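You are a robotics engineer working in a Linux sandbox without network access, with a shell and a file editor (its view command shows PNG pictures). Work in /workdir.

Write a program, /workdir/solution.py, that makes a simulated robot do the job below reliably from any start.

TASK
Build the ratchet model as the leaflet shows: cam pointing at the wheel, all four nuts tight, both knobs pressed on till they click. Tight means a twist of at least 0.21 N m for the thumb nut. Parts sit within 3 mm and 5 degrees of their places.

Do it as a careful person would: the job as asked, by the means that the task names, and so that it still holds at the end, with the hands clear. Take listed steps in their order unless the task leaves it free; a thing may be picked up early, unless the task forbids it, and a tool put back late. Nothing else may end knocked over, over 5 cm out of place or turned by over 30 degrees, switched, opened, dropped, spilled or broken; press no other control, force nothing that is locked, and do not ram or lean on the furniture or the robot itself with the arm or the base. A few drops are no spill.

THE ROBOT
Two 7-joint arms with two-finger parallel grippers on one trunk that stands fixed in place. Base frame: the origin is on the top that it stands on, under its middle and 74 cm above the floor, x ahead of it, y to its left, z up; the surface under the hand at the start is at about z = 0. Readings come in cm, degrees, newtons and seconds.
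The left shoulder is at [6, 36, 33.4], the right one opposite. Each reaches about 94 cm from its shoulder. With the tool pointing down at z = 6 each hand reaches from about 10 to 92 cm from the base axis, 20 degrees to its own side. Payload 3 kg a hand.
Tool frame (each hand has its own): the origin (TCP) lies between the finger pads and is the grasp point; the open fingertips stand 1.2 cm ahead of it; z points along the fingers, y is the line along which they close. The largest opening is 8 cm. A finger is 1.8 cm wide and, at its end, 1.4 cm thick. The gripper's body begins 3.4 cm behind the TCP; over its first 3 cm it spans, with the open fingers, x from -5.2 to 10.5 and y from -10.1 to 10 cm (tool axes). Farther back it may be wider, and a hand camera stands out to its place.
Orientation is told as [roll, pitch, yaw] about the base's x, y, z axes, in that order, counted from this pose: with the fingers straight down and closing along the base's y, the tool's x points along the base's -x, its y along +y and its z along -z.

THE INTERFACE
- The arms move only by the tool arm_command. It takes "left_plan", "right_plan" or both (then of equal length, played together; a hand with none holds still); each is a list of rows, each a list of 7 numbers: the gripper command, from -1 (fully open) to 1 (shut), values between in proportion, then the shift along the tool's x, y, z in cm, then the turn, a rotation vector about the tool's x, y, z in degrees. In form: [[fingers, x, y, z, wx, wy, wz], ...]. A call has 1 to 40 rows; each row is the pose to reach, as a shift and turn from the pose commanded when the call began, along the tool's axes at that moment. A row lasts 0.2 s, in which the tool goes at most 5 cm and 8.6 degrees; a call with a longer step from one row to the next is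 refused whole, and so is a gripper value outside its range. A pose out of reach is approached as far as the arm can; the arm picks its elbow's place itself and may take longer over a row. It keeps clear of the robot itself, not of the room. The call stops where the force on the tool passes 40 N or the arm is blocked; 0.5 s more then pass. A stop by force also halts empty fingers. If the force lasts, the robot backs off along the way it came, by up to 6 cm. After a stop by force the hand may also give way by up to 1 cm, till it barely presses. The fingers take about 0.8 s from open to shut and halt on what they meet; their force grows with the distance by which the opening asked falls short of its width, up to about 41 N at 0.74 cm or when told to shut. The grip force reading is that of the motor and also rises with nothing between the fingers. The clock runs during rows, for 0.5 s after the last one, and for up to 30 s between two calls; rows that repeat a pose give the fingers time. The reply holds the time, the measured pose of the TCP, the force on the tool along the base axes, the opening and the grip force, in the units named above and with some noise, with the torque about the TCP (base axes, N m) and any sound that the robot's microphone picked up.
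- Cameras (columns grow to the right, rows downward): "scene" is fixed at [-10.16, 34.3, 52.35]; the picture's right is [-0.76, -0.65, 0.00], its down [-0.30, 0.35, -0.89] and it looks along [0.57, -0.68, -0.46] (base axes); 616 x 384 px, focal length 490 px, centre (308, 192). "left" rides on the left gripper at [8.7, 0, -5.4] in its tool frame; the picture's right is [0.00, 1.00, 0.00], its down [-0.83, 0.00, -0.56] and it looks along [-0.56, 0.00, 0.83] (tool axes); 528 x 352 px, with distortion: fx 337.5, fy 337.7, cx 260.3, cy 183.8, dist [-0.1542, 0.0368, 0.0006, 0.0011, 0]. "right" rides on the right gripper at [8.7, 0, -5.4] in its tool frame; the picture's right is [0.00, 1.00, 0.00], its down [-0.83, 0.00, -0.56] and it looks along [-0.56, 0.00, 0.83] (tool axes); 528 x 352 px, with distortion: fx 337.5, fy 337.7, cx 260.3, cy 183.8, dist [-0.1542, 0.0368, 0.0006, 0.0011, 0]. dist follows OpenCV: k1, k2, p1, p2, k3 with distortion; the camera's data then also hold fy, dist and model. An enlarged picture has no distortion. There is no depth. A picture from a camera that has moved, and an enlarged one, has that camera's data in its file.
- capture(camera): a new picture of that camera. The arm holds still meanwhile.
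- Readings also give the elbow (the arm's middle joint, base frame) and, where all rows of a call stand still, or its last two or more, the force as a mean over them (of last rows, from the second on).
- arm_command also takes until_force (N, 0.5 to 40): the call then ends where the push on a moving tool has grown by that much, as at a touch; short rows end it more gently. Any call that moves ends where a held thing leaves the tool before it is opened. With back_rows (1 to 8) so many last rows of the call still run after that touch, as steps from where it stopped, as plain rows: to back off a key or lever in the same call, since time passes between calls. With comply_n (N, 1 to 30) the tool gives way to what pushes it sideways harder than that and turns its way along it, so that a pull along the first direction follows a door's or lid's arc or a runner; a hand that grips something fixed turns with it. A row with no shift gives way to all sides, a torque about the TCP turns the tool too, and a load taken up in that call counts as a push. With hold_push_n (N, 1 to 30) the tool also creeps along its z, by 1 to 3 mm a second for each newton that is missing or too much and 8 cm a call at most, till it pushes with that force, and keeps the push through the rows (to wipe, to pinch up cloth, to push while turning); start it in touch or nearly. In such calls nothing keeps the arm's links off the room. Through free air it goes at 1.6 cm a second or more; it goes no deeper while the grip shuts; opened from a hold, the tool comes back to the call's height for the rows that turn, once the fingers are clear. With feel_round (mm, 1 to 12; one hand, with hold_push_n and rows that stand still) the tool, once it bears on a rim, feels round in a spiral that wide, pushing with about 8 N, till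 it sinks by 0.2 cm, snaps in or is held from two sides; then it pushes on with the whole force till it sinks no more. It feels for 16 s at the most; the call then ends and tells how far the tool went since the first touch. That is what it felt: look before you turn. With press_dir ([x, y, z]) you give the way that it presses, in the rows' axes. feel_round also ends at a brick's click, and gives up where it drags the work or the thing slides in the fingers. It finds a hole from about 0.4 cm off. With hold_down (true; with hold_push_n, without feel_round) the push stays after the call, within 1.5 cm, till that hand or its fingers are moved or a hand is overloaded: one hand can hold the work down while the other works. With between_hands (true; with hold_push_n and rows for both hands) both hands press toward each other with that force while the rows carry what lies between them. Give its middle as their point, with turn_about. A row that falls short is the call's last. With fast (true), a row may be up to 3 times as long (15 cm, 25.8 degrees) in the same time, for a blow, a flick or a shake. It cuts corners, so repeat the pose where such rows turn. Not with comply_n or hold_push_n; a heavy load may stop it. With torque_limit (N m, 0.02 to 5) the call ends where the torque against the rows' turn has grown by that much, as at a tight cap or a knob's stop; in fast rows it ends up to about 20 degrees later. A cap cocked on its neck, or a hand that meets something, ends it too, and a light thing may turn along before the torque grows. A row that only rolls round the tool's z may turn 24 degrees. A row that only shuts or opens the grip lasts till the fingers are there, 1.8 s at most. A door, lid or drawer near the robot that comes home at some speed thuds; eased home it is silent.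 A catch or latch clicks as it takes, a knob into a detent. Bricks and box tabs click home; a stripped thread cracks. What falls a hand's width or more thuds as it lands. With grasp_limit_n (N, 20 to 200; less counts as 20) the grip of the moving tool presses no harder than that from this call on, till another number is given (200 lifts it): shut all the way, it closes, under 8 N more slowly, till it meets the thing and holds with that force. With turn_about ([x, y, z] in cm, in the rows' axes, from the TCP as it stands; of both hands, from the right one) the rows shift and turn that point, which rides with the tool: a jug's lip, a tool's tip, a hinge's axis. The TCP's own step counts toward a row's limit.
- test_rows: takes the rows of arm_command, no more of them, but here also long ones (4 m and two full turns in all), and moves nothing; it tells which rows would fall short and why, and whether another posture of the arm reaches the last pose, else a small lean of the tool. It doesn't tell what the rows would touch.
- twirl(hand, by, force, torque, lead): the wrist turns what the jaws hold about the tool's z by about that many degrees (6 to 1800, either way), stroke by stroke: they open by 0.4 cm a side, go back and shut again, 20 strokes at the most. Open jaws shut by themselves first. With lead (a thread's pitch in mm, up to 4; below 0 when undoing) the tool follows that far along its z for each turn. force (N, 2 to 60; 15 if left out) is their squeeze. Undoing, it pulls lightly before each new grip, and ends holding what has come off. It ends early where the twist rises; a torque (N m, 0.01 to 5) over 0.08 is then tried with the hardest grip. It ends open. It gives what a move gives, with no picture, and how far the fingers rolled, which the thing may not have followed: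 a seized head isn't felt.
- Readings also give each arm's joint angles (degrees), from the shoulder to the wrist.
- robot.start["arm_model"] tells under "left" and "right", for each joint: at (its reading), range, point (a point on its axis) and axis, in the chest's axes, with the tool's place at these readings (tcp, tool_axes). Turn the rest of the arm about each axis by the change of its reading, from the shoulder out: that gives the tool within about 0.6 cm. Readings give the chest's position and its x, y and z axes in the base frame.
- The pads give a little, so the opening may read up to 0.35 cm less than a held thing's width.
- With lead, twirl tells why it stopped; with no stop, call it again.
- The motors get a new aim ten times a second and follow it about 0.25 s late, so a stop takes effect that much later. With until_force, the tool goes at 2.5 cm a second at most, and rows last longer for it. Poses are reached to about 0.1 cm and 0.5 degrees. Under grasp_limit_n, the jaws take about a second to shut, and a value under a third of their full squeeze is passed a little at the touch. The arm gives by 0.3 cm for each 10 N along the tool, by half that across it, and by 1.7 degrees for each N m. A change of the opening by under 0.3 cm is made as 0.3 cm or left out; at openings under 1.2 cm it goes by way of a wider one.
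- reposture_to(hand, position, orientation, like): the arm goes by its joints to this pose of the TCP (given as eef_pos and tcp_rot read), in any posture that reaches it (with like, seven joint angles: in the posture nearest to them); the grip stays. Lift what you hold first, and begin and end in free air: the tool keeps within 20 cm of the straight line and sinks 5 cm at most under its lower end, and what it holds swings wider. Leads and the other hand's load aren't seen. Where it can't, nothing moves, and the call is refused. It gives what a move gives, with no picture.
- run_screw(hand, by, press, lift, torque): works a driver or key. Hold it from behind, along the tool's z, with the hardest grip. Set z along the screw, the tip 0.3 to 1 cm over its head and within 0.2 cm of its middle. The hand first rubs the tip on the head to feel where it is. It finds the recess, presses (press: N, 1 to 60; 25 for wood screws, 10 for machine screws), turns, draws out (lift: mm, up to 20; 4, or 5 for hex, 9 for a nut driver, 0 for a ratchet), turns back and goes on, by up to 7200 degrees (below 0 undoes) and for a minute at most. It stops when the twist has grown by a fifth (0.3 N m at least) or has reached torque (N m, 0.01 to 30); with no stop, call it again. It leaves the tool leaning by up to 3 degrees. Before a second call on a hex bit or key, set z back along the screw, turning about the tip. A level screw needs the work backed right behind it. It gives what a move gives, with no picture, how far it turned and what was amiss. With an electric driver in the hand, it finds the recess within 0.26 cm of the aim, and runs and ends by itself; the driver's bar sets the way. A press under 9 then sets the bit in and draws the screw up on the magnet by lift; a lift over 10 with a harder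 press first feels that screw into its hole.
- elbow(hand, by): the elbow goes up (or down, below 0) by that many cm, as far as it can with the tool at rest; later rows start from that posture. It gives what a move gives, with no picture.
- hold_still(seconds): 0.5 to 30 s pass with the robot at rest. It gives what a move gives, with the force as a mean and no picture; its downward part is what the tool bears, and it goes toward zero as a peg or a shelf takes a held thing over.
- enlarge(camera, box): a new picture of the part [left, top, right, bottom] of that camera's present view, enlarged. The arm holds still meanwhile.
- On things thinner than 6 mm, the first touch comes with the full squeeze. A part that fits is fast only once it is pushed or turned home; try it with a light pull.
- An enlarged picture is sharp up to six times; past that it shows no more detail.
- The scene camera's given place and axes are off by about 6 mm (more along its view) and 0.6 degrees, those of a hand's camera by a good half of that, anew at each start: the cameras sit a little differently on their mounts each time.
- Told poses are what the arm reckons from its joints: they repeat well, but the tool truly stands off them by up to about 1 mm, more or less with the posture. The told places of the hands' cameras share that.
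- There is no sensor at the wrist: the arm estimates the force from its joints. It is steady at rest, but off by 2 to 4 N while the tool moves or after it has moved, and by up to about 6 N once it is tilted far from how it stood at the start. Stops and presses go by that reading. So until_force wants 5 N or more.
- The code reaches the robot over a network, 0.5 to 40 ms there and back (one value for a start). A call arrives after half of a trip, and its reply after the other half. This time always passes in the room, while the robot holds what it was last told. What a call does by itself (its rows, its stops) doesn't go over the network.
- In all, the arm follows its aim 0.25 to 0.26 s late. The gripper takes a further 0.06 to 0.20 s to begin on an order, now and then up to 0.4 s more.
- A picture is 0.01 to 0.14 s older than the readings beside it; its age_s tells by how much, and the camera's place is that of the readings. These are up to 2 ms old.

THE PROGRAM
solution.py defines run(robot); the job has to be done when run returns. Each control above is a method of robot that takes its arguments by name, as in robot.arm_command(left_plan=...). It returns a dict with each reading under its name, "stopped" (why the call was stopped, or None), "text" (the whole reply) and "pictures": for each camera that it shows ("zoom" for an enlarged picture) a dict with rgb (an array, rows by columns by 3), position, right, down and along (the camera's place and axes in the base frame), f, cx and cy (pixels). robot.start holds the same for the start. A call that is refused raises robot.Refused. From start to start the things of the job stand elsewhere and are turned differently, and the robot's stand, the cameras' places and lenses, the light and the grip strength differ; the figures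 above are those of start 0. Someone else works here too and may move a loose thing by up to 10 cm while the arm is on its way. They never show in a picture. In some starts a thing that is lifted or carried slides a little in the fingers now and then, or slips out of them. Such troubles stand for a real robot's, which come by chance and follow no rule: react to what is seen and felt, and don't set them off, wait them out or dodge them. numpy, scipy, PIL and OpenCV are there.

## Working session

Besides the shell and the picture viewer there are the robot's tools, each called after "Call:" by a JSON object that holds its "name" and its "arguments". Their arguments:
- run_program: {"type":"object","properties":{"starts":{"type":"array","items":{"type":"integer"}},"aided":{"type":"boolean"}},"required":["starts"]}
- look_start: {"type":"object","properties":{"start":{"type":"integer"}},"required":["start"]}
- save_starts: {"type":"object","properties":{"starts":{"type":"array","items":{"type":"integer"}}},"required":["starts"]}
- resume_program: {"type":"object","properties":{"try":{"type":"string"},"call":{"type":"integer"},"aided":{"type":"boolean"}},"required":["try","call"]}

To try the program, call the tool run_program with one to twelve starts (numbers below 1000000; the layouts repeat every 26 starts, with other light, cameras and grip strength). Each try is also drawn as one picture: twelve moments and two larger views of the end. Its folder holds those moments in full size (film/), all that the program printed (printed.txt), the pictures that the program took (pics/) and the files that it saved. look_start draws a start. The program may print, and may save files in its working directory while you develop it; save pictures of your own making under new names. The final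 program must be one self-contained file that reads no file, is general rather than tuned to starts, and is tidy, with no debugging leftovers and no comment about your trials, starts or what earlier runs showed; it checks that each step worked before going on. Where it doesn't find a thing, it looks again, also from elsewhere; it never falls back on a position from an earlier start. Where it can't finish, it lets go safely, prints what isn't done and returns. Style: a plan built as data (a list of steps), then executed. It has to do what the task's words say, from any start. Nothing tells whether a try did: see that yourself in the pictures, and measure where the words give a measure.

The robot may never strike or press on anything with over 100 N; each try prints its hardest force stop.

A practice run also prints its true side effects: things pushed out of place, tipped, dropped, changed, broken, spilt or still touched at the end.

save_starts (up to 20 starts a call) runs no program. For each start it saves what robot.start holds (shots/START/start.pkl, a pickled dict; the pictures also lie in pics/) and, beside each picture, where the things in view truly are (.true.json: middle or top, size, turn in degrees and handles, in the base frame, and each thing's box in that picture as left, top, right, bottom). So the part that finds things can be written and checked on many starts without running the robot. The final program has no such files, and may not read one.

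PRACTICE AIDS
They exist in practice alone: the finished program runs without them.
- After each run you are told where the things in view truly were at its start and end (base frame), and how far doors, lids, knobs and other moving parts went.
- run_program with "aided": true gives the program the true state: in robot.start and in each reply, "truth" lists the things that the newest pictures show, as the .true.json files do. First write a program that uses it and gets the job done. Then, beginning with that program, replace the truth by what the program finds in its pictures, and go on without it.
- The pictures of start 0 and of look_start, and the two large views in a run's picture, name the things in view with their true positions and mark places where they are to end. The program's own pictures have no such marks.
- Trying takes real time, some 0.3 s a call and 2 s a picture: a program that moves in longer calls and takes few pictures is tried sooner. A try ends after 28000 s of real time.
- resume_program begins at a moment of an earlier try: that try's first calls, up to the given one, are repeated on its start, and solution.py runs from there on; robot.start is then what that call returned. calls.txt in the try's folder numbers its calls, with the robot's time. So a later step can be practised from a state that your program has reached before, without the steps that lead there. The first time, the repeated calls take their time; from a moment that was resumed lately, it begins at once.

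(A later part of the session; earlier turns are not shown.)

```bash
cd /workdir; cat src/3_room.py src/4_arm.py
```

```text
# ---------------------------------------------------------------- what the arms must keep clear of

CORNER, CELL, CELLS = np.array([-10.0, -100.0]), 0.25, (360, 600)    # the map of the table
TALLEST = 28.0      # nothing on the table is taken to be higher
WALL_GAP = 1.5      # from the table's edge to the wall
RAIL_HEIGHT, RAIL_DEPTH = 21.0, 1.2    # from about this height on, a rail may stand out from the wall


def balls_along(start, end, radius, count):
    return [(*point, radius) for point in np.linspace(start, end, count)]


MAST = np.array([(0, 0, 1.2, 5.2)] + [(x, y, 9.8, 1.3) for x in (6, 4, 2, 0, -3, -6) for y in (-1.6, 1.6)]
                + balls_along((-0.4, -0.3, 5), (-16, 0, 79), 3.3, 26))


def cell_of(points):
    return (np.asarray(points)[..., :2] - CORNER) / CELL


def at_cells(grid, points):
    cells = np.clip(np.rint(cell_of(points)).astype(int), 0, np.array(CELLS) - 1)
    return grid[cells[..., 0], cells[..., 1]]


def grown(grid, by):
    size = 2 * int(round(by / CELL)) + 1
    return cv2.dilate(grid, cv2.getStructuringElement(cv2.MORPH_ELLIPSE, (size, size)))


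def fill(image, pixels, value):
    """Paint the convex hull of some pixels."""
    return cv2.fillConvexPoly(image, cv2.convexHull(np.int32(np.clip(pixels, -9999, 9999) * 16)), value, shift=4)


def outline_mask(thing, prism):
    """The cells of the map over which one prism of a thing stands, and the height of its top."""
    corners = carry(thing.frame, prism.corners())
    return fill(np.zeros(CELLS, np.uint8), cell_of(corners)[:, ::-1], 1), corners[:, 2].max()


class Room:
    """Walls, the fixed things on the table and the parts, as far as they have been seen."""

    def __init__(self):
        self.walls = []    # the table's edges along them: (unit normal towards the robot, offset)
        self.fixtures = np.full(CELLS, TALLEST, np.float32)
        self.things = []
        self.random = np.random.default_rng(0)
        self.update()

    def heights(self, without=()):
        grid = self.fixtures.copy()
        for thing in self.things:
            for prism in thing.kind.prisms if thing not in without else ():
                if prism.high > prism.low:
                    mask, top = outline_mask(thing, prism)
                    grid = np.maximum(grid, mask * np.float32(top))
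        return grid

    def update(self, without=()):
        """Work out, in cubes of 1 cm, how far every point is from what stands on the table."""
        coarse = grown(self.heights(without), 0.5)[::4, ::4]
        self.distances = ndimage.distance_transform_edt(np.arange(45) > coarse[..., None] + 0.4)

    def to_table(self, points):
        index = np.concatenate([points[..., :2] - CORNER, points[..., 2:]], -1)
        inside = ndimage.map_coordinates(self.distances, np.moveaxis(index, -1, 0), order=1, mode="nearest")
        return inside + np.maximum(points[..., 2] - 44, 0) + np.minimum(points[..., 2], 0)

    def to_walls(self, points):
        edges = np.min([points[..., :2] @ normal - offset for normal, offset in self.walls], axis=0)
        return edges + WALL_GAP - RAIL_DEPTH * (points[..., 2] > RAIL_HEIGHT)


# ---------------------------------------------------------------- the arms

SHOULDERS = {"right": (6, -36), "left": (6, 36)}
LINKS = [(0, 33.3, 0), (0, 0, -90), (0, 31.6, 90), (8.25, 0, 90), (-8.25, 38.4, -90), (0, 0, 90), (8.8, 0, 90)]
JOINT_LOW = np.array([-164.0, -99.0, -164.0, -174.0, -164.0, 1.0, -164.0])
JOINT_HIGH = np.array([164.0, 99.0, 164.0, -6.0, 164.0, 206.0, 164.0])
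JOINT_WEIGHT = np.array([1.0, 1.0, 0.8, 0.8, 0.5, 0.5, 0.25])
HAND = 8
LINK_BALLS = {    # balls that cover each link, in its own frame
    0: [(0, 0, 3, 7.5), (-7, 3, 3, 7.5), (-7, -3, 3, 7.5), (0, 0, 10, 6.2), (-6, 0, 8, 7)],
    1: balls_along((0, 0, -17), (0, -3, -6), 6.0, 3),
    2: balls_along((0, 0, -7), (0, 0, 7), 6.2, 3) + balls_along((0, -7, 4), (0, -19, 0), 6.0, 3),
    3: balls_along((0, 0, -10), (4, 3, -4), 5.8, 3),
    4: balls_along((0, 0, -6.5), (0, 0, 6.5), 5.9, 3) + balls_along((-4, 4, 3), (-8.25, 10, 0), 5.8, 2),
    5: balls_along((0, 0, -24), (0, 3, -19), 5.8, 2) + balls_along((0, 7, -15), (0, 9, -5), 3.6, 4)
    + balls_along((0, 8, 0), (0, 0, 0), 5.2, 3),
    6: balls_along((8.8, 3.5, 0), (8.8, -1, 0), 5.0, 2),
    7: [(0, 0, 7, 4.7), (4.5, 4.5, 8.3, 3)],
    HAND: balls_along((0, -7.5, -6.6), (0, 7.5, -6.6), 3.5, 6) + balls_along((0, -4.8, -0.5), (0, 4.8, -0.5), 1.8, 3)
    + [(8.7, 0, -6.2, 2.5), (5, 0, -8.5, 2), (-3.8, 0, -6.4, 2.2)]}
GUARD_BALLS = {    # the robot refuses a posture in which those of the wrist and hand meet those of the shoulder
    0: balls_along((0.6, 0.6, 6.3), (0.5, 0.6, 12.4), 8.5, 4),
    1: balls_along((0.7, -1.7, -21.1), (-1.6, -2.4, -5.9), 6.0, 5),
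    2: balls_along((-0.6, -8.8, -10.8), (-0.1, -8.7, 10.4), 10.3, 5) + balls_along((0.6, -6.5, 2.3), (0.2, -18.8, -0.7), 6.0, 4),
    5: balls_along((-0.5, 8, 0.6), (2.3, 0, -0.6), 6.3, 3) + [(0, 8.3, -6, 3.0)],
    6: balls_along((5.9, 6.3, 0), (10.4, 1, 0), 1.6, 3) + balls_along((0, 0, 1), (7.5, 0, 0.4), 3.9, 3),
    7: balls_along((0, 0, 7), (8, 3.5, 2.6), 0.6, 3),
    HAND: balls_along((0.2, -7.9, -5.3), (0.2, 7.9, -5.3), 3.7, 7) + balls_along((0.2, -7.4, -8.3), (0.2, 7.4, -8.3), 4.2, 6)
    + [(8.1, 0, -7.1, 3.9), (7.9, 0, -8, 3.9), (-3.3, 0.7, -5.3, 3.3), (-3, 0.6, -6.4, 3.3)]
    + balls_along((0, 0.5, 0.2), (0, 1.4, -2.5), 2.8, 3) + balls_along((0, -0.5, 0.2), (0, -1.4, -2.5), 2.8, 3)}
(BALL_LINK, BALLS), (GUARD_LINK, GUARDS) = (
    (np.repeat(list(table), list(map(len, table.values()))), np.vstack(list(table.values())))
    for table in (LINK_BALLS, GUARD_BALLS))
OPEN = 8.0
FINGERTIP = 1.2
TRAVEL_GAP = 2.5


def link_step(index, angle):
    offset, rise, twist = LINKS[index]
    ca, sa = round(np.cos(np.radians(twist))), round(np.sin(np.radians(twist)))
    c, s = np.cos(np.radians(angle)), np.sin(np.radians(angle))
    step = np.zeros(np.shape(angle) + (4, 4))
    step[..., 0, 0], step[..., 0, 1], step[..., 0, 3], step[..., 3, 3] = c, -s, offset, 1
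    step[..., 1, 0], step[..., 1, 1], step[..., 1, 2], step[..., 1, 3] = s * ca, c * ca, -sa, -sa * rise
    step[..., 2, 0], step[..., 2, 1], step[..., 2, 2], step[..., 2, 3] = s * sa, c * sa, ca, ca * rise
    return step


def guards_at(opening):
    """The guard's balls, with those of the fingers set to an opening."""
    guards = GUARDS.copy()
    guards[-6:, 1] += np.sign(guards[-6:, 1]) * opening / 2
    return guards


def hand_prisms(opening):
    """The fingers, the gripper's body and what is mounted on it, in the tool frame."""
    fingers = [brick(0.9, thick / 2, low, high, y=side * (opening + thick) / 2) for side in (1, -1)
               for thick, low, high in ((1.5, -0.6, FINGERTIP), (2.1, -2.0, -0.6), (2.7, -3.4, -2.0))]
    return fingers + [brick(2.2, 10.2, -10, -3.4), brick(1.3, 1.6, -8.1, -4.7, x=-3.9),
                      brick(1.8, 1.8, -8.0, -4.6, x=8.7)]


def lowest_of_hand(tool):
    return carry(tool, np.vstack([prism.corners() for prism in hand_prisms(OPEN)]))[..., 2].min(-1)


@cache
def hand_points(opening):
    """Points all over the faces of the hand that look towards the work."""
    points = []
    for prism in hand_prisms(opening):
        xs, ys = (np.linspace(a, b, int((b - a) / 0.55) + 2) for a, b in zip(prism.outline[2], prism.outline[0]))
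        points += itertools.product(xs, ys, [prism.high])
        points += itertools.product(xs[[0, -1]], ys[::2], [prism.low, (prism.low + prism.high) / 2])
    return np.array(points)


class Chain:
    """The kinematics of one arm.  Joint angles are counted as the links' table counts them."""

    def __init__(self, side):
        right = side == "right"
        self.signs = np.array([1, 1, 1, -1, 1, -1, 1] if right else [-1, 1, -1, -1, -1, -1, -1], float)
        self.zeros = np.array([0, 0, 0, 0, 0, 180, 45 if right else -45], float)
        self.foot = pose((*SHOULDERS[side], 0.1))
        self.flange = upright(0, 0, 20.7, 135 if right else -135)

    def frames(self, joints):
        frames = [np.broadcast_to(self.foot, joints.shape[:-1] + (4, 4))]
        for index in range(7):
            frames.append(frames[-1] @ link_step(index, joints[..., index]))
        return np.stack(frames + [frames[-1] @ self.flange], -3)

    def tool(self, joints):
        return self.frames(joints)[..., HAND, :, :]

    def balls(self, joints, links=BALL_LINK, balls=BALLS):
        frames = np.take(self.frames(joints), links, -3)
        return (frames[..., :3, :3] @ balls[:, :3, None])[..., 0] + frames[..., :3, 3]

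    def guard_gap(self, joints, opening):
        """How far each posture is from one that the robot refuses because the arm would meet its own shoulder."""
        centres, outer = self.balls(joints, GUARD_LINK, guards_at(opening)), GUARD_LINK > 2
        return ball_gaps(centres[..., outer, :], GUARDS[outer, 3], centres[..., ~outer, :], GUARDS[~outer, 3])

    def postures(self, tool):
        """All postures that reach a pose, sampled along the last joint."""
        q7 = np.arange(-162, 163, 3.0)
        wrist = inverse(self.foot) @ tool @ inverse(self.flange) @ inverse(link_step(6, q7))
        sx, sy, sz = (inverse(wrist) @ [0, 0, LINKS[0][1], 1])[:, :3].T
        jog, upper, fore = LINKS[3][0], LINKS[2][1], LINKS[4][1]
        a, b = np.hypot(jog, upper), np.hypot(jog, fore)
        with np.errstate(invalid="ignore"):
            q4 = (np.arccos((a * a + b * b - sx * sx - sy * sy - sz * sz) / (2 * a * b))
                  - np.pi - np.arctan(jog / upper) - np.arctan(jog / fore))
            across = jog - jog * np.cos(q4) - upper * np.sin(q4)
            spread = np.arccos((jog * np.sin(q4) - upper * np.cos(q4) - fore) / np.hypot(sx, sy))
        found = []
        for bend, flip in itertools.product((1, -1), repeat=2):
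            q6 = np.arctan2(sx, sy) + bend * spread
            q5 = np.arctan2(sz / across, (np.cos(q6) * sx - np.sin(q6) * sy) / across)
            middle = np.degrees([q4, q5, q6])
            middle[2] = (middle[2] + 70) % 360 - 70
            forearm = link_step(3, middle[0]) @ link_step(4, middle[1]) @ link_step(5, middle[2])
            axes = flip * wrist[:, :3, :3] @ forearm[:, :3, :3].transpose(0, 2, 1)
            shoulder = np.degrees([np.arctan2(axes[:, 1, 2], axes[:, 0, 2]),
                                   flip * np.arccos(np.clip(flip * axes[:, 2, 2], -1, 1)),
                                   np.arctan2(axes[:, 2, 1], -axes[:, 2, 0])])
            found.append(np.vstack([shoulder, middle, q7]).T)
        found = np.vstack(found)
        return found[joint_margin(found) >= 0]

    def follow(self, joints, shift):
        """From each of some postures: those on the way when the tool is shifted straight, and whether it gets there."""
        start, count, path = self.tool(joints), int(length(shift).max()) + 1, [joints]
        for share in np.minimum(np.arange(1, count + 2) / count, 1):
            frames = self.frames(path[-1])
            now, axes = frames[:, HAND], frames[:, 1:HAND, :3, 2]
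            rates = np.concatenate([np.cross(axes, now[:, None, :3, 3] - frames[:, 1:HAND, :3, 3]), axes], -1)
            twist = Rotation.from_matrix(start[:, :3, :3] @ np.swapaxes(now[:, :3, :3], 1, 2)).as_rotvec()
            error = np.c_[start[:, :3, 3] + share * np.asarray(shift) - now[:, :3, 3], twist]
            change = rates @ np.linalg.solve(np.swapaxes(rates, 1, 2) @ rates + 1e-6 * np.eye(6), error[..., None])
            path.append(path[-1] + np.degrees(change[..., 0]))
        path = np.array(path)
        steps = np.abs(np.diff(path, axis=0)).max(-1)
        return path, (steps.max(0) < 8) & (steps[-1] < 1) & (joint_margin(path).min(0) > 1.5)


def joint_margin(joints):
    return np.minimum(joints - JOINT_LOW, JOINT_HIGH - joints).min(-1)


def ball_gaps(centres, radii, others, other_radii):
    """The least gap between two sets of balls, for each posture."""
    squares = ((centres ** 2).sum(-1)[..., None] + (others ** 2).sum(-1)[..., None, :]
               - 2 * centres @ np.swapaxes(others, -1, -2))
    return (np.sqrt(np.maximum(squares, 0)) - radii[:, None] - other_radii).min((-1, -2), initial=99)


class Arm:
    """One arm: where it stands, where it may go, and its moves."""

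    def __init__(self, robot, side, room):
        self.robot, self.side, self.room, self.chain = robot, side, room, Chain(side)
        self.rest = np.array([0, -45, 0, -95, 0, 60, 45.0] if side == "right" else [75, -25, 0, -110, 0, 85, 0.0])
        self.other = None
        self.load, self.grip = None, None    # the thing in the fingers and its pose in the tool frame
        self.fingers = -1.0
        self.failed = []    # tool poses at which something went wrong
        self.read(robot.start)

    def read(self, reply):
        def reading(name):
            return np.array(reply[f"{self.side}_{name}"], float)
        self.tool = pose(reading("eef_pos"), turn("xyz", reading("tcp_rot")) @ FINGERS_DOWN)
        self.joints = reading("joint angles") * self.chain.signs + self.chain.zeros
        self.width, self.force, self.twist = float(reading("grip_width")), reading("ft_force"), reading("torque")[2]
        if self.load:
            self.load.frame = self.tool @ self.grip
        return reply

    def gap(self, joints, working=False, other=None, laden=True):
        """The least room round the arm in each posture.  At work, the hand may come near the table."""
        if not joints.size:
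            return np.zeros(0)
        links, balls = BALL_LINK, BALLS
        if self.load and laden and not working:
            extra = np.array([(*carry(self.grip, (*xy, prism.low + 0.5)), 1.0) for prism in self.load.kind.prisms
                              for xy in prism.outline[::len(prism.outline) // 4]])
            links, balls = np.r_[links, [HAND] * len(extra)], np.vstack([balls, extra])
        centres, radii = self.chain.balls(joints, links, balls), balls[:, 3]
        height_on_link = np.where(links == 2, -balls[:, 1], 0)
        moving = (links > 2) | (height_on_link > 10)
        exposed = moving & ((links < HAND) | (not working))
        other = self.other.joints if other is None else other
        guards, outer = self.chain.balls(joints, GUARD_LINK, GUARDS), GUARD_LINK > 2
        other_balls, other_guards = self.other.chain.balls(other), self.other.chain.balls(other, GUARD_LINK, GUARDS)

        def between(these, those):
            return ball_gaps(centres[..., these, :], radii[these], centres[..., those, :], radii[those])
        return np.min([
            (self.room.to_table(centres[..., exposed, :]) - radii[exposed]).min(-1),
            (self.room.to_walls(centres[..., exposed, :]) - radii[exposed]).min(-1),
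            ball_gaps(centres[..., exposed, :], radii[exposed], MAST[:, :3], MAST[:, 3]),
            ball_gaps(centres[..., moving, :], radii[moving], other_balls, BALLS[:, 3]) - (1.0 if working else 4.6),
            ball_gaps(guards[..., outer, :], GUARDS[outer, 3], other_guards, GUARDS[:, 3]) - 0.5,
            self.chain.guard_gap(joints, 3.0 if working else OPEN),
            between(links == HAND, links < 3) + 1.5,
            between(links == HAND, (links > 2) & (links < 6)) + 1.5], axis=0)

    def awkwardness(self, joints, gaps):
        """Low for postures that are plain, roomy, away from the joints' ends and near the present one."""
        return (0.05 * np.abs(joints - self.joints) @ JOINT_WEIGHT + 0.1 * np.abs(joints[..., 2])
                + 0.05 * np.abs(joints[..., 4]) + 2 * np.maximum(10 - joint_margin(joints), 0)
                + np.maximum(joints[..., 3] + 45, 0) + 8 * np.maximum(4 - gaps, 0))

    def roomy(self, joints):
        """Which of some postures leave room to work."""
        fits = self.chain.guard_gap(joints, 3.0) > 0.3
        fits[fits] = self.gap(joints[fits], working=True, other=self.other.rest) > 0.3
        return fits

    def rises(self, joints, lift):
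        """From each of some postures at work: the posture after a lift into free air, and how awkward that is (inf: no way)."""
        lift = np.broadcast_to(lift, (len(joints), 3))
        path, possible = self.chain.follow(joints, lift)
        hovers, costs = path[-1], np.full(len(joints), np.inf)
        possible[possible] = self.gap(hovers[possible], other=self.other.rest, laden=False) > 0.3
        if possible.any():
            gaps = self.gap(np.vstack([path[:-2:2], path[-1:]])[:, possible], working=True, other=self.other.rest).min(0)
            swing = np.abs(hovers - joints).max(1) / length(lift)
            costs[possible] = np.where(gaps > 0.25, self.awkwardness(joints[possible], gaps) + swing[possible], np.inf)
        return hovers, costs

    def route(self, goal, room=TRAVEL_GAP):
        """A free path of straight legs in joint space: direct, or by two trees grown towards each other."""
        ends = np.array([self.joints, goal])
        end_gaps = self.gap(ends) - 0.3

        def span(a, b):
            return length((a - b) * JOINT_WEIGHT)

        def free(a, b):
            steps = np.linspace(a, b, int(span(a, b) / 2) + 2)
            needed = np.minimum(room, (end_gaps + 0.05 * span(steps[:, None], ends)).min(1))
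            return (self.gap(steps) >= needed).all()

        def sprouts(root):
            """The first paths of a tree: those on which the tool is drawn straight out of a corner."""
            yield [root]
            shifts = np.array(list(itertools.product((-16, 0, 16), (-8, 0, 8), (1, 12))))
            for steps in self.chain.follow(np.tile(root, (len(shifts), 1)), shifts)[0][4::4].swapaxes(0, 1):
                path = [root]
                for step in steps:
                    if joint_margin(step) < 2 or not free(path[-1], step):
                        break
                    path = path + [step]
                    yield path

        if free(*ends):
            return [goal]
        trees = [list(sprouts(end)) for end in ends]    # each tree is the list of its paths from the root
        for attempt in range(600):
            tree, other = trees[attempt % 2], trees[1 - attempt % 2]
            share = self.room.random.random()
            aim = share * ends[0] + (1 - share) * ends[1] + self.room.random.normal(0, 20 + attempt / 5, 7)
            aim = np.clip(aim, JOINT_LOW + 5, JOINT_HIGH - 5)
            near = min(tree, key=lambda path: span(path[-1], aim))
            aim = near[-1] + (aim - near[-1]) * min(1, self.room.random.uniform(10, 60) / span(aim, near[-1]))
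            if not free(near[-1], aim):
                continue
            tree.append(near + [aim])
            facing = min(other, key=lambda path: span(path[-1], aim))
            if free(aim, facing[-1]):
                path = (tree[-1] + facing[::-1])[::-1 if attempt % 2 else 1]
                legs = [0]
                while legs[-1] < len(path) - 1:
                    legs.append(next((k for k in range(len(path) - 1, legs[-1] + 1, -1)
                                      if free(path[legs[-1]], path[k])), legs[-1] + 1))
                return [path[k] for k in legs[1:]]
        if room > 1:
            return self.route(goal, room * 0.55)
        raise Refusal("no free path")

    def swing(self, start, end):
        """Follow a leg, in pieces that the arm accepts and on which the tool stays near a straight line."""
        tools = self.chain.tool(np.linspace(start, end, 9))
        places = tools[:, :3, 3]
        if (length(places - np.linspace(places[0], places[-1], 9)).max() < 12
                and places[:, 2].min() > places[[0, -1], 2].min() - 3):
            angles = Rotation.from_matrix(tools[-1, :3, :3] @ FINGERS_DOWN).as_euler("xyz", degrees=True)
            try:
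                reply = self.call("reposture_to", hand=self.side, position=places[-1].tolist(), orientation=angles.tolist(),
                                  like=((end - self.chain.zeros) * self.chain.signs).tolist())
            except Refusal:
                if np.abs(end - start).max() < 10:
                    raise
            else:
                if reply["stopped"]:
                    raise Trouble(f"the {self.side} arm was stopped on its way")
                return
        self.swing(start, (start + end) / 2)
        self.swing((start + end) / 2, end)

    def travel(self, goal, tolerance=1):
        """Go through free air to a posture."""
        if np.abs(goal - self.joints).max() > tolerance:
            for start, end in itertools.pairwise([self.joints] + self.route(goal)):
                self.swing(start, end)

    def go(self, tools):
        """Go through free air to whichever of some tool poses suits the arm best."""
        joints = np.vstack([self.chain.postures(tool) for tool in tools])
        gaps = self.gap(joints)
        joints, gaps = joints[gaps > TRAVEL_GAP], gaps[gaps > TRAVEL_GAP]
        trouble = Trouble("out of reach")
        for best in np.argsort(self.awkwardness(joints, gaps))[:60:20]:
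            try:
                self.travel(joints[best])
                return self.settle()
            except Trouble as refusal:
                trouble = refusal
        raise trouble

    def call(self, control, **arguments):
        try:
            reply = self.other.read(self.read(getattr(self.robot, control)(**arguments)))
        except self.robot.Refused as refusal:
            raise Refusal(f"{control} was refused: {refusal}") from refusal
        if self.load and (self.width < 0.3 or "left the tool" in reply["text"]):
            thing, self.load = self.load, None
            raise Slipped(thing)
        return reply

    def play(self, steps, **guards):
        """Send rows of shifts and turns in the tool's axes, with the fingers as they are."""
        reply = self.call("arm_command", **{f"{self.side}_plan": [[self.fingers, *map(float, step)] for step in steps]}, **guards)
        if "out of reach" in reply["text"]:
            raise Refusal(f"the {self.side} hand fell short")
        return reply

    def move(self, goal, step=2.5, **guards):
        """Take the tool straight to a pose, at so many cm a row."""
        way = unscrew(inverse(self.tool) @ goal)
        count = int(np.clip(max(length(way[:3]) / step, length(way[3:]) / 7) + 1, 1, 39))
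        return self.play([way * min(row / count, 1) for row in range(1, count + 2)], **guards)

    def shift(self, by, **options):
        return self.move(pose(by) @ self.tool, **options)

    def roll(self, degrees, advance=0.0, **guards):
        """Turn the tool about its own axis, and shift it along that axis."""
        count = int(abs(degrees) / 23) + 1
        return self.play(np.linspace(0, (0, 0, advance, 0, 0, degrees), count + 1)[1:], **guards)

    def spin(self, degrees):
        """Turn the last joint alone."""
        joints = self.joints + np.eye(7)[6] * degrees
        self.swing(self.joints, joints)

    def set_fingers(self, opening):
        self.fingers = float(1 - 2 * np.clip(opening / OPEN, 0, 1))
        return self.play(np.zeros((2, 6)))

    def settle(self):
        return self.call("hold_still", seconds=0.5)
```

```bash
cd /workdir; cat src/5_views.py src/6_fitting.py
```

```text
# ---------------------------------------------------------------- the hand cameras

LENS = pose((8.66, 0, -5.35), np.array([[0, 1, 0], [-0.8268, 0, -0.5625], [-0.5625, 0, 0.8268]]).T)

TINTS = {    # hue (degrees) and saturation of the parts' colours, with the table taken as grey
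    "cream": (-15, 55, 0.075, 0.26), "bronze": (-3, 38, 0.24, 0.85), "yellow": (10, 48, 0.85, 9),
    "green": (60, 140, 0.2, 9), "red": (-42, -8, 0.55, 9), "purple": (-105, -46, 0.22, 9)}


class View:
    """An undistorted picture and the place it was taken from."""

    def __init__(self, picture, camera):
        arm = camera.arm
        self.camera, self.tool, self.opening = camera, arm.tool, arm.width
        self.joints, self.other_joints = arm.joints, arm.other.joints
        self.rgb = np.asarray(picture["rgb"])
        self.size = np.array(self.rgb.shape[1::-1])
        self.focal, self.middle = picture["f"], np.array([picture["cx"], picture["cy"]]) - 0.5

    @property
    def frame(self):
        return self.tool @ LENS @ screw(self.camera.mount)

    def project(self, points, frame=None):
        local = carry(inverse(self.frame if frame is None else frame), points)
        return local[..., :2] / np.maximum(local[..., 2:], 0.1) * self.focal + self.middle

    def on_level(self, pixels, height):
        frame, pixels = self.frame, np.asarray(pixels, float)
        rays = np.concatenate([(pixels - self.middle) / self.focal, np.ones_like(pixels[..., :1])], -1) @ frame[:3, :3].T
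        return frame[:3, 3] + rays * (height - frame[2, 3]) / rays[..., 2:]

    def aimed_at(self):
        """Where the camera's axis meets the table."""
        return self.on_level(self.middle, 0)

    def holds(self, pixels, border=0):
        return ((pixels >= border) & (pixels <= self.size - 1 - border)).all(-1)

    @cached_property
    def smooth(self):
        return cv2.GaussianBlur(self.rgb.astype(np.float32), (0, 0), 1.0)

    @cached_property
    def tones(self):
        """Brightness and two colour differences, all as logarithms."""
        return np.log(self.smooth + 4) @ np.float32([[0.333, 0.707, -0.408], [0.333, 0, 0.816], [0.333, -0.707, -0.408]])

    def evidence(self, colour):
        """How much each pixel speaks for a part of that colour."""
        if colour in ("steel", "black"):
            return self.tones[..., 0] * (1 if colour == "steel" else -1)
        warm, green = np.moveaxis(self.tones[..., 1:] - self.camera.tint, -1, 0)
        hue, saturation = np.degrees(np.arctan2(green, warm)), np.hypot(warm, green)
        first, last, least, most = TINTS[colour]
        return np.float32((hue > first) & (hue < last) & (saturation > least) & (saturation < most))

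    def coloured(self, colour):
        """1 where a pixel can belong to a part of that colour, however the part lies."""
        dark = self.tones[..., 0] < np.median(self.tones[..., 0]) - 0.5
        dull = length(self.tones[..., 1:] - self.camera.tint) < 0.28
        return np.float32({"black": dark & dull, "steel": ~dark & dull}[colour]) if colour not in TINTS else self.evidence(colour)

    @cached_property
    def unblocked(self):
        """1 where the robot itself is not in the picture."""
        mask, frame, arm = np.ones(self.size[::-1], np.float32), self.frame, self.camera.arm
        for prism in hand_prisms(self.opening)[:6]:
            fill(mask, self.project(carry(self.tool, prism.corners() * (1.1, 1, 1))), 0)
        centres = np.vstack([MAST[:, :3], arm.other.chain.balls(self.other_joints),
                             arm.chain.balls(self.joints)[BALL_LINK < 5]])
        radii = np.r_[MAST[:, 3], BALLS[:, 3], BALLS[BALL_LINK < 5, 3]]
        rim = disc(1, 0, 0).corners([0])
        for centre, radius in zip(centres, radii):
            if carry(inverse(frame), centre)[2] > radius:
                facing = Rotation.align_vectors([centre - frame[:3, 3]], [(0, 0, 1)])[0].as_matrix()
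                fill(mask, self.project(carry(pose(centre, facing), rim * radius)), 0)
        return mask


def stitched(views):
    """One view made of several that have just been taken from one place."""
    focal = views[0].focal
    low = np.min([-view.middle / view.focal for view in views], 0)
    high = np.max([(view.size - 1 - view.middle) / view.focal for view in views], 0)
    middle, size = -low * focal, np.int32((high - low) * focal)
    rgb = np.tile(np.uint8(np.median(views[0].rgb, (0, 1))), (*size[::-1], 1))
    for view in views:
        scale = focal / view.focal
        shift = np.c_[scale * np.eye(2), middle - scale * view.middle]
        rgb = cv2.warpAffine(view.rgb, shift, size.tolist(), rgb, borderMode=cv2.BORDER_TRANSPARENT)
    return View({"rgb": rgb, "f": focal, "cx": middle[0] + 0.5, "cy": middle[1] + 0.5}, views[0].camera)


def flatten(views, image_of, points):
    """What the views show at a grid of points: the values, and where there are any."""
    total, count = 0, 0
    for view in views:
        across, down = np.float32(np.moveaxis(view.project(points), -1, 0))
        seen = cv2.remap(view.unblocked, across, down, cv2.INTER_NEAREST)
        values = cv2.remap(image_of(view), across, down, cv2.INTER_LINEAR, borderMode=cv2.BORDER_REPLICATE)
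        total, count = total + (values.T * seen.T).T, count + seen
    return (total.T / np.maximum(count, 1).T).T, count > 0


def grid(corner, cell, cells, level):
    x, y = np.meshgrid(*(start + cell * np.arange(count) for start, count in zip(corner, cells)), indexing="ij")
    return np.stack([x, y, np.full_like(x, level)], -1)


class Camera:
    """The camera on one hand, with the error of its mounting as far as it has been measured."""

    def __init__(self, arm):
        self.arm, self.mount, self.calibrated, self.tint = arm, np.zeros(6), False, None
        self.data = arm.robot.start["pictures"][arm.side]
        self.size = np.array(self.data["rgb"].shape[1::-1])

    def cut(self, box):
        reply = self.arm.robot.enlarge(camera=self.arm.side, box=[int(edge) for edge in box])
        return View(reply["pictures"]["zoom"], self)

    def wide(self):
        return self.cut([0, 0, *self.size])

    def quarters(self):
        half = self.size * 0.52
        return [self.cut(np.r_[corner, corner + half]) for corner in itertools.product(*zip((0, 0), self.size - half))]

    def close(self, point, radius):
        """An enlargement that shows a ball of that radius round a point."""
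        local = carry(inverse(self.arm.tool @ LENS @ screw(self.mount)), point)
        ray, depth = local[:2] / max(local[2], 1), max(local[2], 1)
        k1, k2 = self.data.get("dist", [0, 0])[:2]
        spread = min(ray @ ray, 1)
        middle = (self.data["cx"], self.data["cy"]) + self.data["f"] * ray * (1 + k1 * spread + k2 * spread ** 2)
        half = self.size * np.clip(self.data["f"] * radius / depth / self.size[1], 1 / 12, 1 / 2)
        middle = np.clip(middle, half, self.size - half)
        return self.cut(np.r_[middle - half, middle + half])

    def aim(self, eye, target):
        """Take the camera to a place from which it looks at a point."""
        along = np.subtract(target, eye) / length(np.subtract(target, eye))
        level = Rotation.align_vectors([along], [(0, 0, -1)])[0].as_matrix() @ FINGERS_DOWN
        self.arm.go([pose(eye, level @ turn("z", roll)) @ inverse(LENS) for roll in range(0, 360, 15)])


# ---------------------------------------------------------------- measuring a part by its edges

ON_TABLE = (1.0, 1.0, 0.03, 0, 0, 10)    # how far a pose may be off: shifts, then turns


def edge_points(kind, eye):
    """Points on a part's edges as seen from a place, all in its own frame: points, directions, shades."""
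    rows = []
    for prism in (prism for prism in kind.prisms if prism.drawn and (prism.high > 0 or eye[2] < 0)):
        middle = prism.outline.mean(0)
        if prism.radius:
            angles = np.linspace(0, 2 * np.pi, int(16 + 28 * prism.radius), endpoint=False)
            spokes = np.c_[np.cos(angles), np.sin(angles)]
            rim = np.c_[middle + prism.radius * spokes, -spokes[:, 1], spokes[:, 0]]
            towards = eye[:2] - middle
            half = np.arccos(min(prism.radius / length(towards), 1))
            sides = np.arctan2(towards[1], towards[0]) + np.array([half, -half])
            uprights = middle + prism.radius * np.c_[np.cos(sides), np.sin(sides)]
        else:
            uprights = prism.outline
            rim = np.array([(*(a + share * (b - a)), *((b - a) / length(b - a)))
                            for a, b in zip(prism.outline, np.roll(prism.outline, -1, axis=0))
                            for share in np.linspace(0, 1, min(int(length(b - a) / 0.15) + 3, 70))[1:-1]])
        flat, side = prism.low == prism.high, 1 if prism.high > 0 else -1
        rows += [(x, y, prism.low, side * dx, side * dy, 0, *prism.shade, 0.15 * side if flat else 0.01) for x, y, dx, dy in rim]
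        rows += [(x - dy * prism.chamfer, y + dx * prism.chamfer, prism.high, dx, dy, 0, 0, 0, 0, 0.01 if prism.chamfer else -0.01)
                 for x, y, dx, dy in rim if not flat]
        rows += [(x, y, z, 0, 0, 1, 0, 0, 0, 0) for z in np.arange(prism.low + 0.2, prism.high - 0.1, 0.15) for x, y in uprights]
    rows = np.array(rows)
    shown = ~hidden(rows[:, :3] + rows[:, 9:] * (0, 0, 1), eye, kind.prisms, -0.04)
    return rows[shown, :3], rows[shown, 3:6], rows[shown, 6:9]


def hidden(points, eye, prisms, margin):
    """Which points cannot be seen from a place because of the prisms, grown by a margin."""
    result, rays = np.zeros(len(points), bool), eye - points
    for prism in (prism for prism in prisms if prism.high > prism.low and not prism.clear):
        normals, limits = prism.faces
        limits = limits + np.r_[np.full(len(limits) - 2, margin), max(margin, 0), 0]
        speeds = rays @ normals.T + 1e-12
        crossings = (limits - points @ normals.T) / speeds
        result |= np.where(speeds < 0, crossings, 0).max(1).clip(0) < np.where(speeds > 0, crossings, 1).min(1).clip(None, 1)
    return result


@dataclass
class Edges:
    """Edges found in one view near those of the drawing."""
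    view: View
    points: np.ndarray
    pixels: np.ndarray
    normals: np.ndarray
    scales: np.ndarray     # cm per pixel
    strong: np.ndarray
    share: float           # of the drawing's edges that the view can show
    votes: np.ndarray      # for an edge at each half pixel across the drawing's

    def misses(self, frame, camera_frame=None):
        offsets = self.view.project(carry(frame, self.points), camera_frame) - self.pixels
        return (offsets * self.normals).sum(1) * self.scales


def find_edges(view, kind, frame, others, reach):
    eye = view.frame[:3, 3]
    points, directions, shades = edge_points(kind, carry(inverse(frame), eye))
    places = carry(frame, points)
    pixels = view.project(places)
    in_tool = carry(inverse(view.tool), np.vstack([places, eye]))
    shown = view.holds(pixels, 4) & ~hidden(in_tool[:-1], in_tool[-1], hand_prisms(view.opening)[:6], 0.1)
    for other in others:
        if length(other.frame[:2, 3] - frame[:2, 3]) < 20:
            back = inverse(other.frame)
            shown &= ~hidden(carry(back, places + (0, 0, 0.2)), carry(back, eye), other.kind.prisms, 0.15)
    along = view.project(carry(frame, points + 0.01 * directions)) - pixels
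    scales = length(places - eye) / view.focal
    shown &= length(along) * scales > 0.002
    points, pixels, along, scales, shades = (rows[shown] for rows in (points, pixels, along, scales, shades))
    along = along / length(along)[:, None]
    normals = np.c_[along[:, 1], -along[:, 0]]    # they point into a figure that is seen from above
    width = max(reach / scales.mean(), 3) if len(points) else 3
    steps = np.arange(-width - 1.5, width + 1.6, 0.5)
    samples = (pixels[:, None, None] + steps[:, None, None] * normals[:, None, None]
               + np.linspace(-3, 3, 4)[:, None] * along[:, None, None])
    profiles = np.stack([ndimage.map_coordinates(view.smooth[..., k], [samples[..., 1], samples[..., 0]], order=1,
                                                 mode="nearest").mean(-1) for k in range(3)], -1)
    slopes = profiles[:, 6:] - profiles[:, :-6]
    strength = np.where(shades.any(1)[:, None], (slopes * shades[:, None]).sum(-1), length(slopes))
    strength = strength / (profiles.mean((1, 2))[:, None] + 20)
    steps, rows = steps[3:-3], np.arange(len(points))
    peaks = (strength[:, 1:-1] >= strength[:, :-2]) & (strength[:, 1:-1] > strength[:, 2:])
    best = (peaks * np.sqrt(strength[:, 1:-1].clip(0)) * np.exp(-(steps[1:-1] / width) ** 2)).argmax(1) + 1
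    before, top, after = (strength[rows, best + k] for k in (-1, 0, 1))
    offsets = steps[best] + (0.25 * (before - after) / np.minimum(before - 2 * top + after, -1e-9)).clip(-0.5, 0.5)
    votes = ndimage.grey_dilation(peaks * np.sqrt(strength[:, 1:-1].clip(0.03, 0.25) - 0.03), size=(1, 5))
    return Edges(view, points, pixels + offsets[:, None] * normals, normals, scales,
                 peaks[rows, best - 1] & (top > 0.06), shown.mean(), ndimage.gaussian_filter1d(votes, 2, mode="constant"))


def nudged(frame, change, pivot):
    """A pose shifted and turned along the axes of another."""
    return pivot @ screw(change) @ inverse(pivot) @ frame


def best_shift(kind, frame, views, others, reach, tool=None):
    """The pose within a reach at which most of a part's edges are met: on its level, or between a tool's fingers."""
    along = np.linspace(-reach, reach, 25)
    if tool is None:
        pivot, turns = pose(frame[:3, 3]), np.degrees(along[::2] / kind.reach) if kind.closing else [0]
        trials = np.array([(x, y, 0, 0, 0, yaw) for x in along for y in along for yaw in turns])
    else:
        pivot, turns = tool, np.linspace(-1, 1, 13) * min(15, 60 / kind.extent)
        trials = np.array([(x, 0, z, 0, pitch, 0) for x in along for z in along for pitch in turns])
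    scores = -1e-3 * length(trials)
    for edges in (find_edges(view, kind, frame, others, 1.5 * reach) for view in views):
        rates = np.array([edges.misses(nudged(frame, 0.01 * unit, pivot)) - edges.misses(frame) for unit in np.eye(6)])
        count = edges.votes.shape[1]
        index = np.rint(count / 2 - 0.5 + 200 * trials @ rates / edges.scales).astype(int).clip(0, count - 1)
        scores += edges.votes[np.arange(len(edges.points)), index].sum(1)
    return nudged(frame, trials[scores.argmax()], pivot)


@dataclass
class Match:
    kind: Kind
    frame: np.ndarray
    support: float    # the share of the visible edges that were found where the drawing has them
    shown: float
    count: int = 0    # of the edge points that were looked for
    score: float = 0.0


def refine(kind, frame, views, others=(), slack=ON_TABLE, reaches=(0.4, 0.2, 0.1), tool=None, mount_slack=np.zeros(6)):
    """Fit a part's pose, and if wanted the camera's mounting, to the edges in some views."""
    camera, slack = views[0].camera, np.r_[slack, mount_slack]
    free, first_mount, state = np.flatnonzero(slack), camera.mount.copy(), np.zeros(12)

    def placed(values):
        return nudged(frame, values[:6], pose(frame[:3, 3]) if tool is None else tool)

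    def misses(values):
        lens = LENS @ screw(first_mount + values[6:])
        return np.concatenate([edges.misses(placed(values), edges.view.tool @ lens) for edges in found])

    for reach in reaches:
        found = [find_edges(view, kind, placed(state), others, reach) for view in views]
        strong, scales = (np.concatenate([getattr(edges, name) for edges in found]) for name in ("strong", "scales"))
        if strong.sum() < 12:
            return Match(kind, frame, 0.0, max(edges.share for edges in found))
        noise = np.hypot(0.015, 0.5 * scales)
        for softness in (reach, reach / 2, reach / 4, reach / 4):
            errors = misses(state)
            jacobian = np.stack([misses(state + 1e-3 * np.eye(12)[k]) - errors for k in free], 1) / 1e-3
            weights = strong / (1 + (errors / np.hypot(softness, noise)) ** 2) ** 2 / noise ** 2
            weights = weights * min(1, 60 * len(views) / strong.sum())
            normal = jacobian.T @ (jacobian * weights[:, None]) + np.diag(slack[free] ** -2.0)
            state[free] -= np.linalg.solve(normal, jacobian.T @ (weights * errors) + state[free] / slack[free] ** 2)
        camera.mount = first_mount + state[6:]
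    support = (strong & (np.abs(misses(state)) < np.hypot(0.05, 1.2 * scales))).mean()
    return Match(kind, placed(state), support, max(edges.share for edges in found), len(strong))


def locate(kind, frame, views, others=(), reach=0.6, slack=ON_TABLE, tool=None):
    """Measure a part that lies within a reach of where it is thought to be."""
    start = best_shift(kind, frame, views, others, reach, tool)
    return refine(kind, start, views, others, slack, (max(reach / 4, 0.15), 0.15, 0.1), tool)


# ---------------------------------------------------------------- finding a part by its colour and outline

def sketch(kind, yaw, slant, cell, half):
    """How a part shows in the evidence at its level, seen along a slant (cm aside per cm of height)."""
    image = np.zeros((2 * half + 1,) * 2, np.float32)
    side, top, hole = {"steel": (0, 1, -0.7), "black": (1, 0.6, 1)}.get(kind.colour, (1, 1, 0))

    def pixels(points):
        points = carry(upright(0, 0, 0, yaw), points)
        return ((points[:, :2] - (points[:, 2:] - kind.level) * slant) / cell + half)[:, ::-1]
    for prism in kind.prisms:
        if prism.own or (prism.drawn and prism.high > prism.low):
            fill(image, pixels(prism.corners()), side * prism.own)
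            fill(image, pixels(prism.corners([prism.high])), top * prism.own)
        elif prism.shade == DARKER and prism.high > 0:
            fill(image, pixels(prism.corners()), hole)
    return cv2.GaussianBlur(image, (0, 0), 0.8)


def likely_places(kind, views, centre, radius, close=True):
    """Poses near a point at which the views look like the part, best first, each with its likeness."""
    cell = (0.08 if close else 0.2) * (2.5 if kind is BASE else 1)
    eye = views[0].frame[:3, 3]
    slant = (eye[:2] - centre[:2]) / (eye[2] - kind.level) * close
    half = int((kind.reach + 0.6 + 1.2 * length(slant) + (kind is BASE)) / cell)
    steps = int(radius / cell)
    points = grid(centre[:2] - (half + steps) * cell, cell, (2 * (half + steps) + 1,) * 2, kind.level)
    evidence, seen = flatten(views, lambda view: view.evidence(kind.colour), points)
    if not seen.any():
        return []
    evidence = np.float32(np.where(seen, evidence, np.median(evidence[seen])))
    evidence += 0.04 * np.float32(np.indices(seen.shape).sum(0) % 2)
    yaws = range(0, 180 if kind.sign or kind is COVER else 360, 6 if close or kind is BASE else 20) if kind.closing else [0]
    sketches = [sketch(kind, yaw, slant, cell, half) for yaw in yaws]
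    scores = np.array([cv2.matchTemplate(evidence, image, cv2.TM_CCOEFF_NORMED) for image in sketches])
    best, places = scores.max(0) * seen[half:-half, half:-half], []
    for i, j in np.argwhere((best == ndimage.maximum_filter(best, int(2.5 / cell))) & (best > 0.45)):
        which = scores[:, i, j].argmax()
        contrast = best[i, j] * evidence[i:i + 2 * half + 1, j:j + 2 * half + 1].std() / sketches[which].std()
        if contrast > (0.08 if kind.colour == "steel" else 0.4):
            places.append((best[i, j], upright(*points[i + half, j + half, :2], 0, yaws[which])))
    return sorted(places, key=lambda place: -place[0])


def sign_strength(kind, frame, views):
    if not kind.sign:
        return 0.0
    colour, points = kind.sign
    values, seen = flatten(views, lambda view: view.evidence(colour), carry(frame, points)[None])
    return (values * seen).mean()


def recognise(kind, views, centre, radius, others):
    """The best match for this kind among what the views show near a point, or None."""
    matches = []
    for likeness, frame in likely_places(kind, views, centre, radius)[:2]:
        for yaw in {COVER: (0, 180, 12, 192, -12, 168)}.get(kind, (0, 180) if kind.sign else (0,)):
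            start = frame @ upright(0, 0, 0, yaw)
            fits = [refine(kind, start, views, others, reaches=(0.6, 0.3, 0.15, 0.1))]
            if fits[0].support < 0.8:
                fits.append(locate(kind, start, views, others, 2.0 if kind is BASE else 0.8))
            for match in fits:
                match.score = match.support + likeness + 2 * sign_strength(kind, match.frame, views)
            matches += fits
    return max(matches, key=lambda match: match.score, default=None)
```

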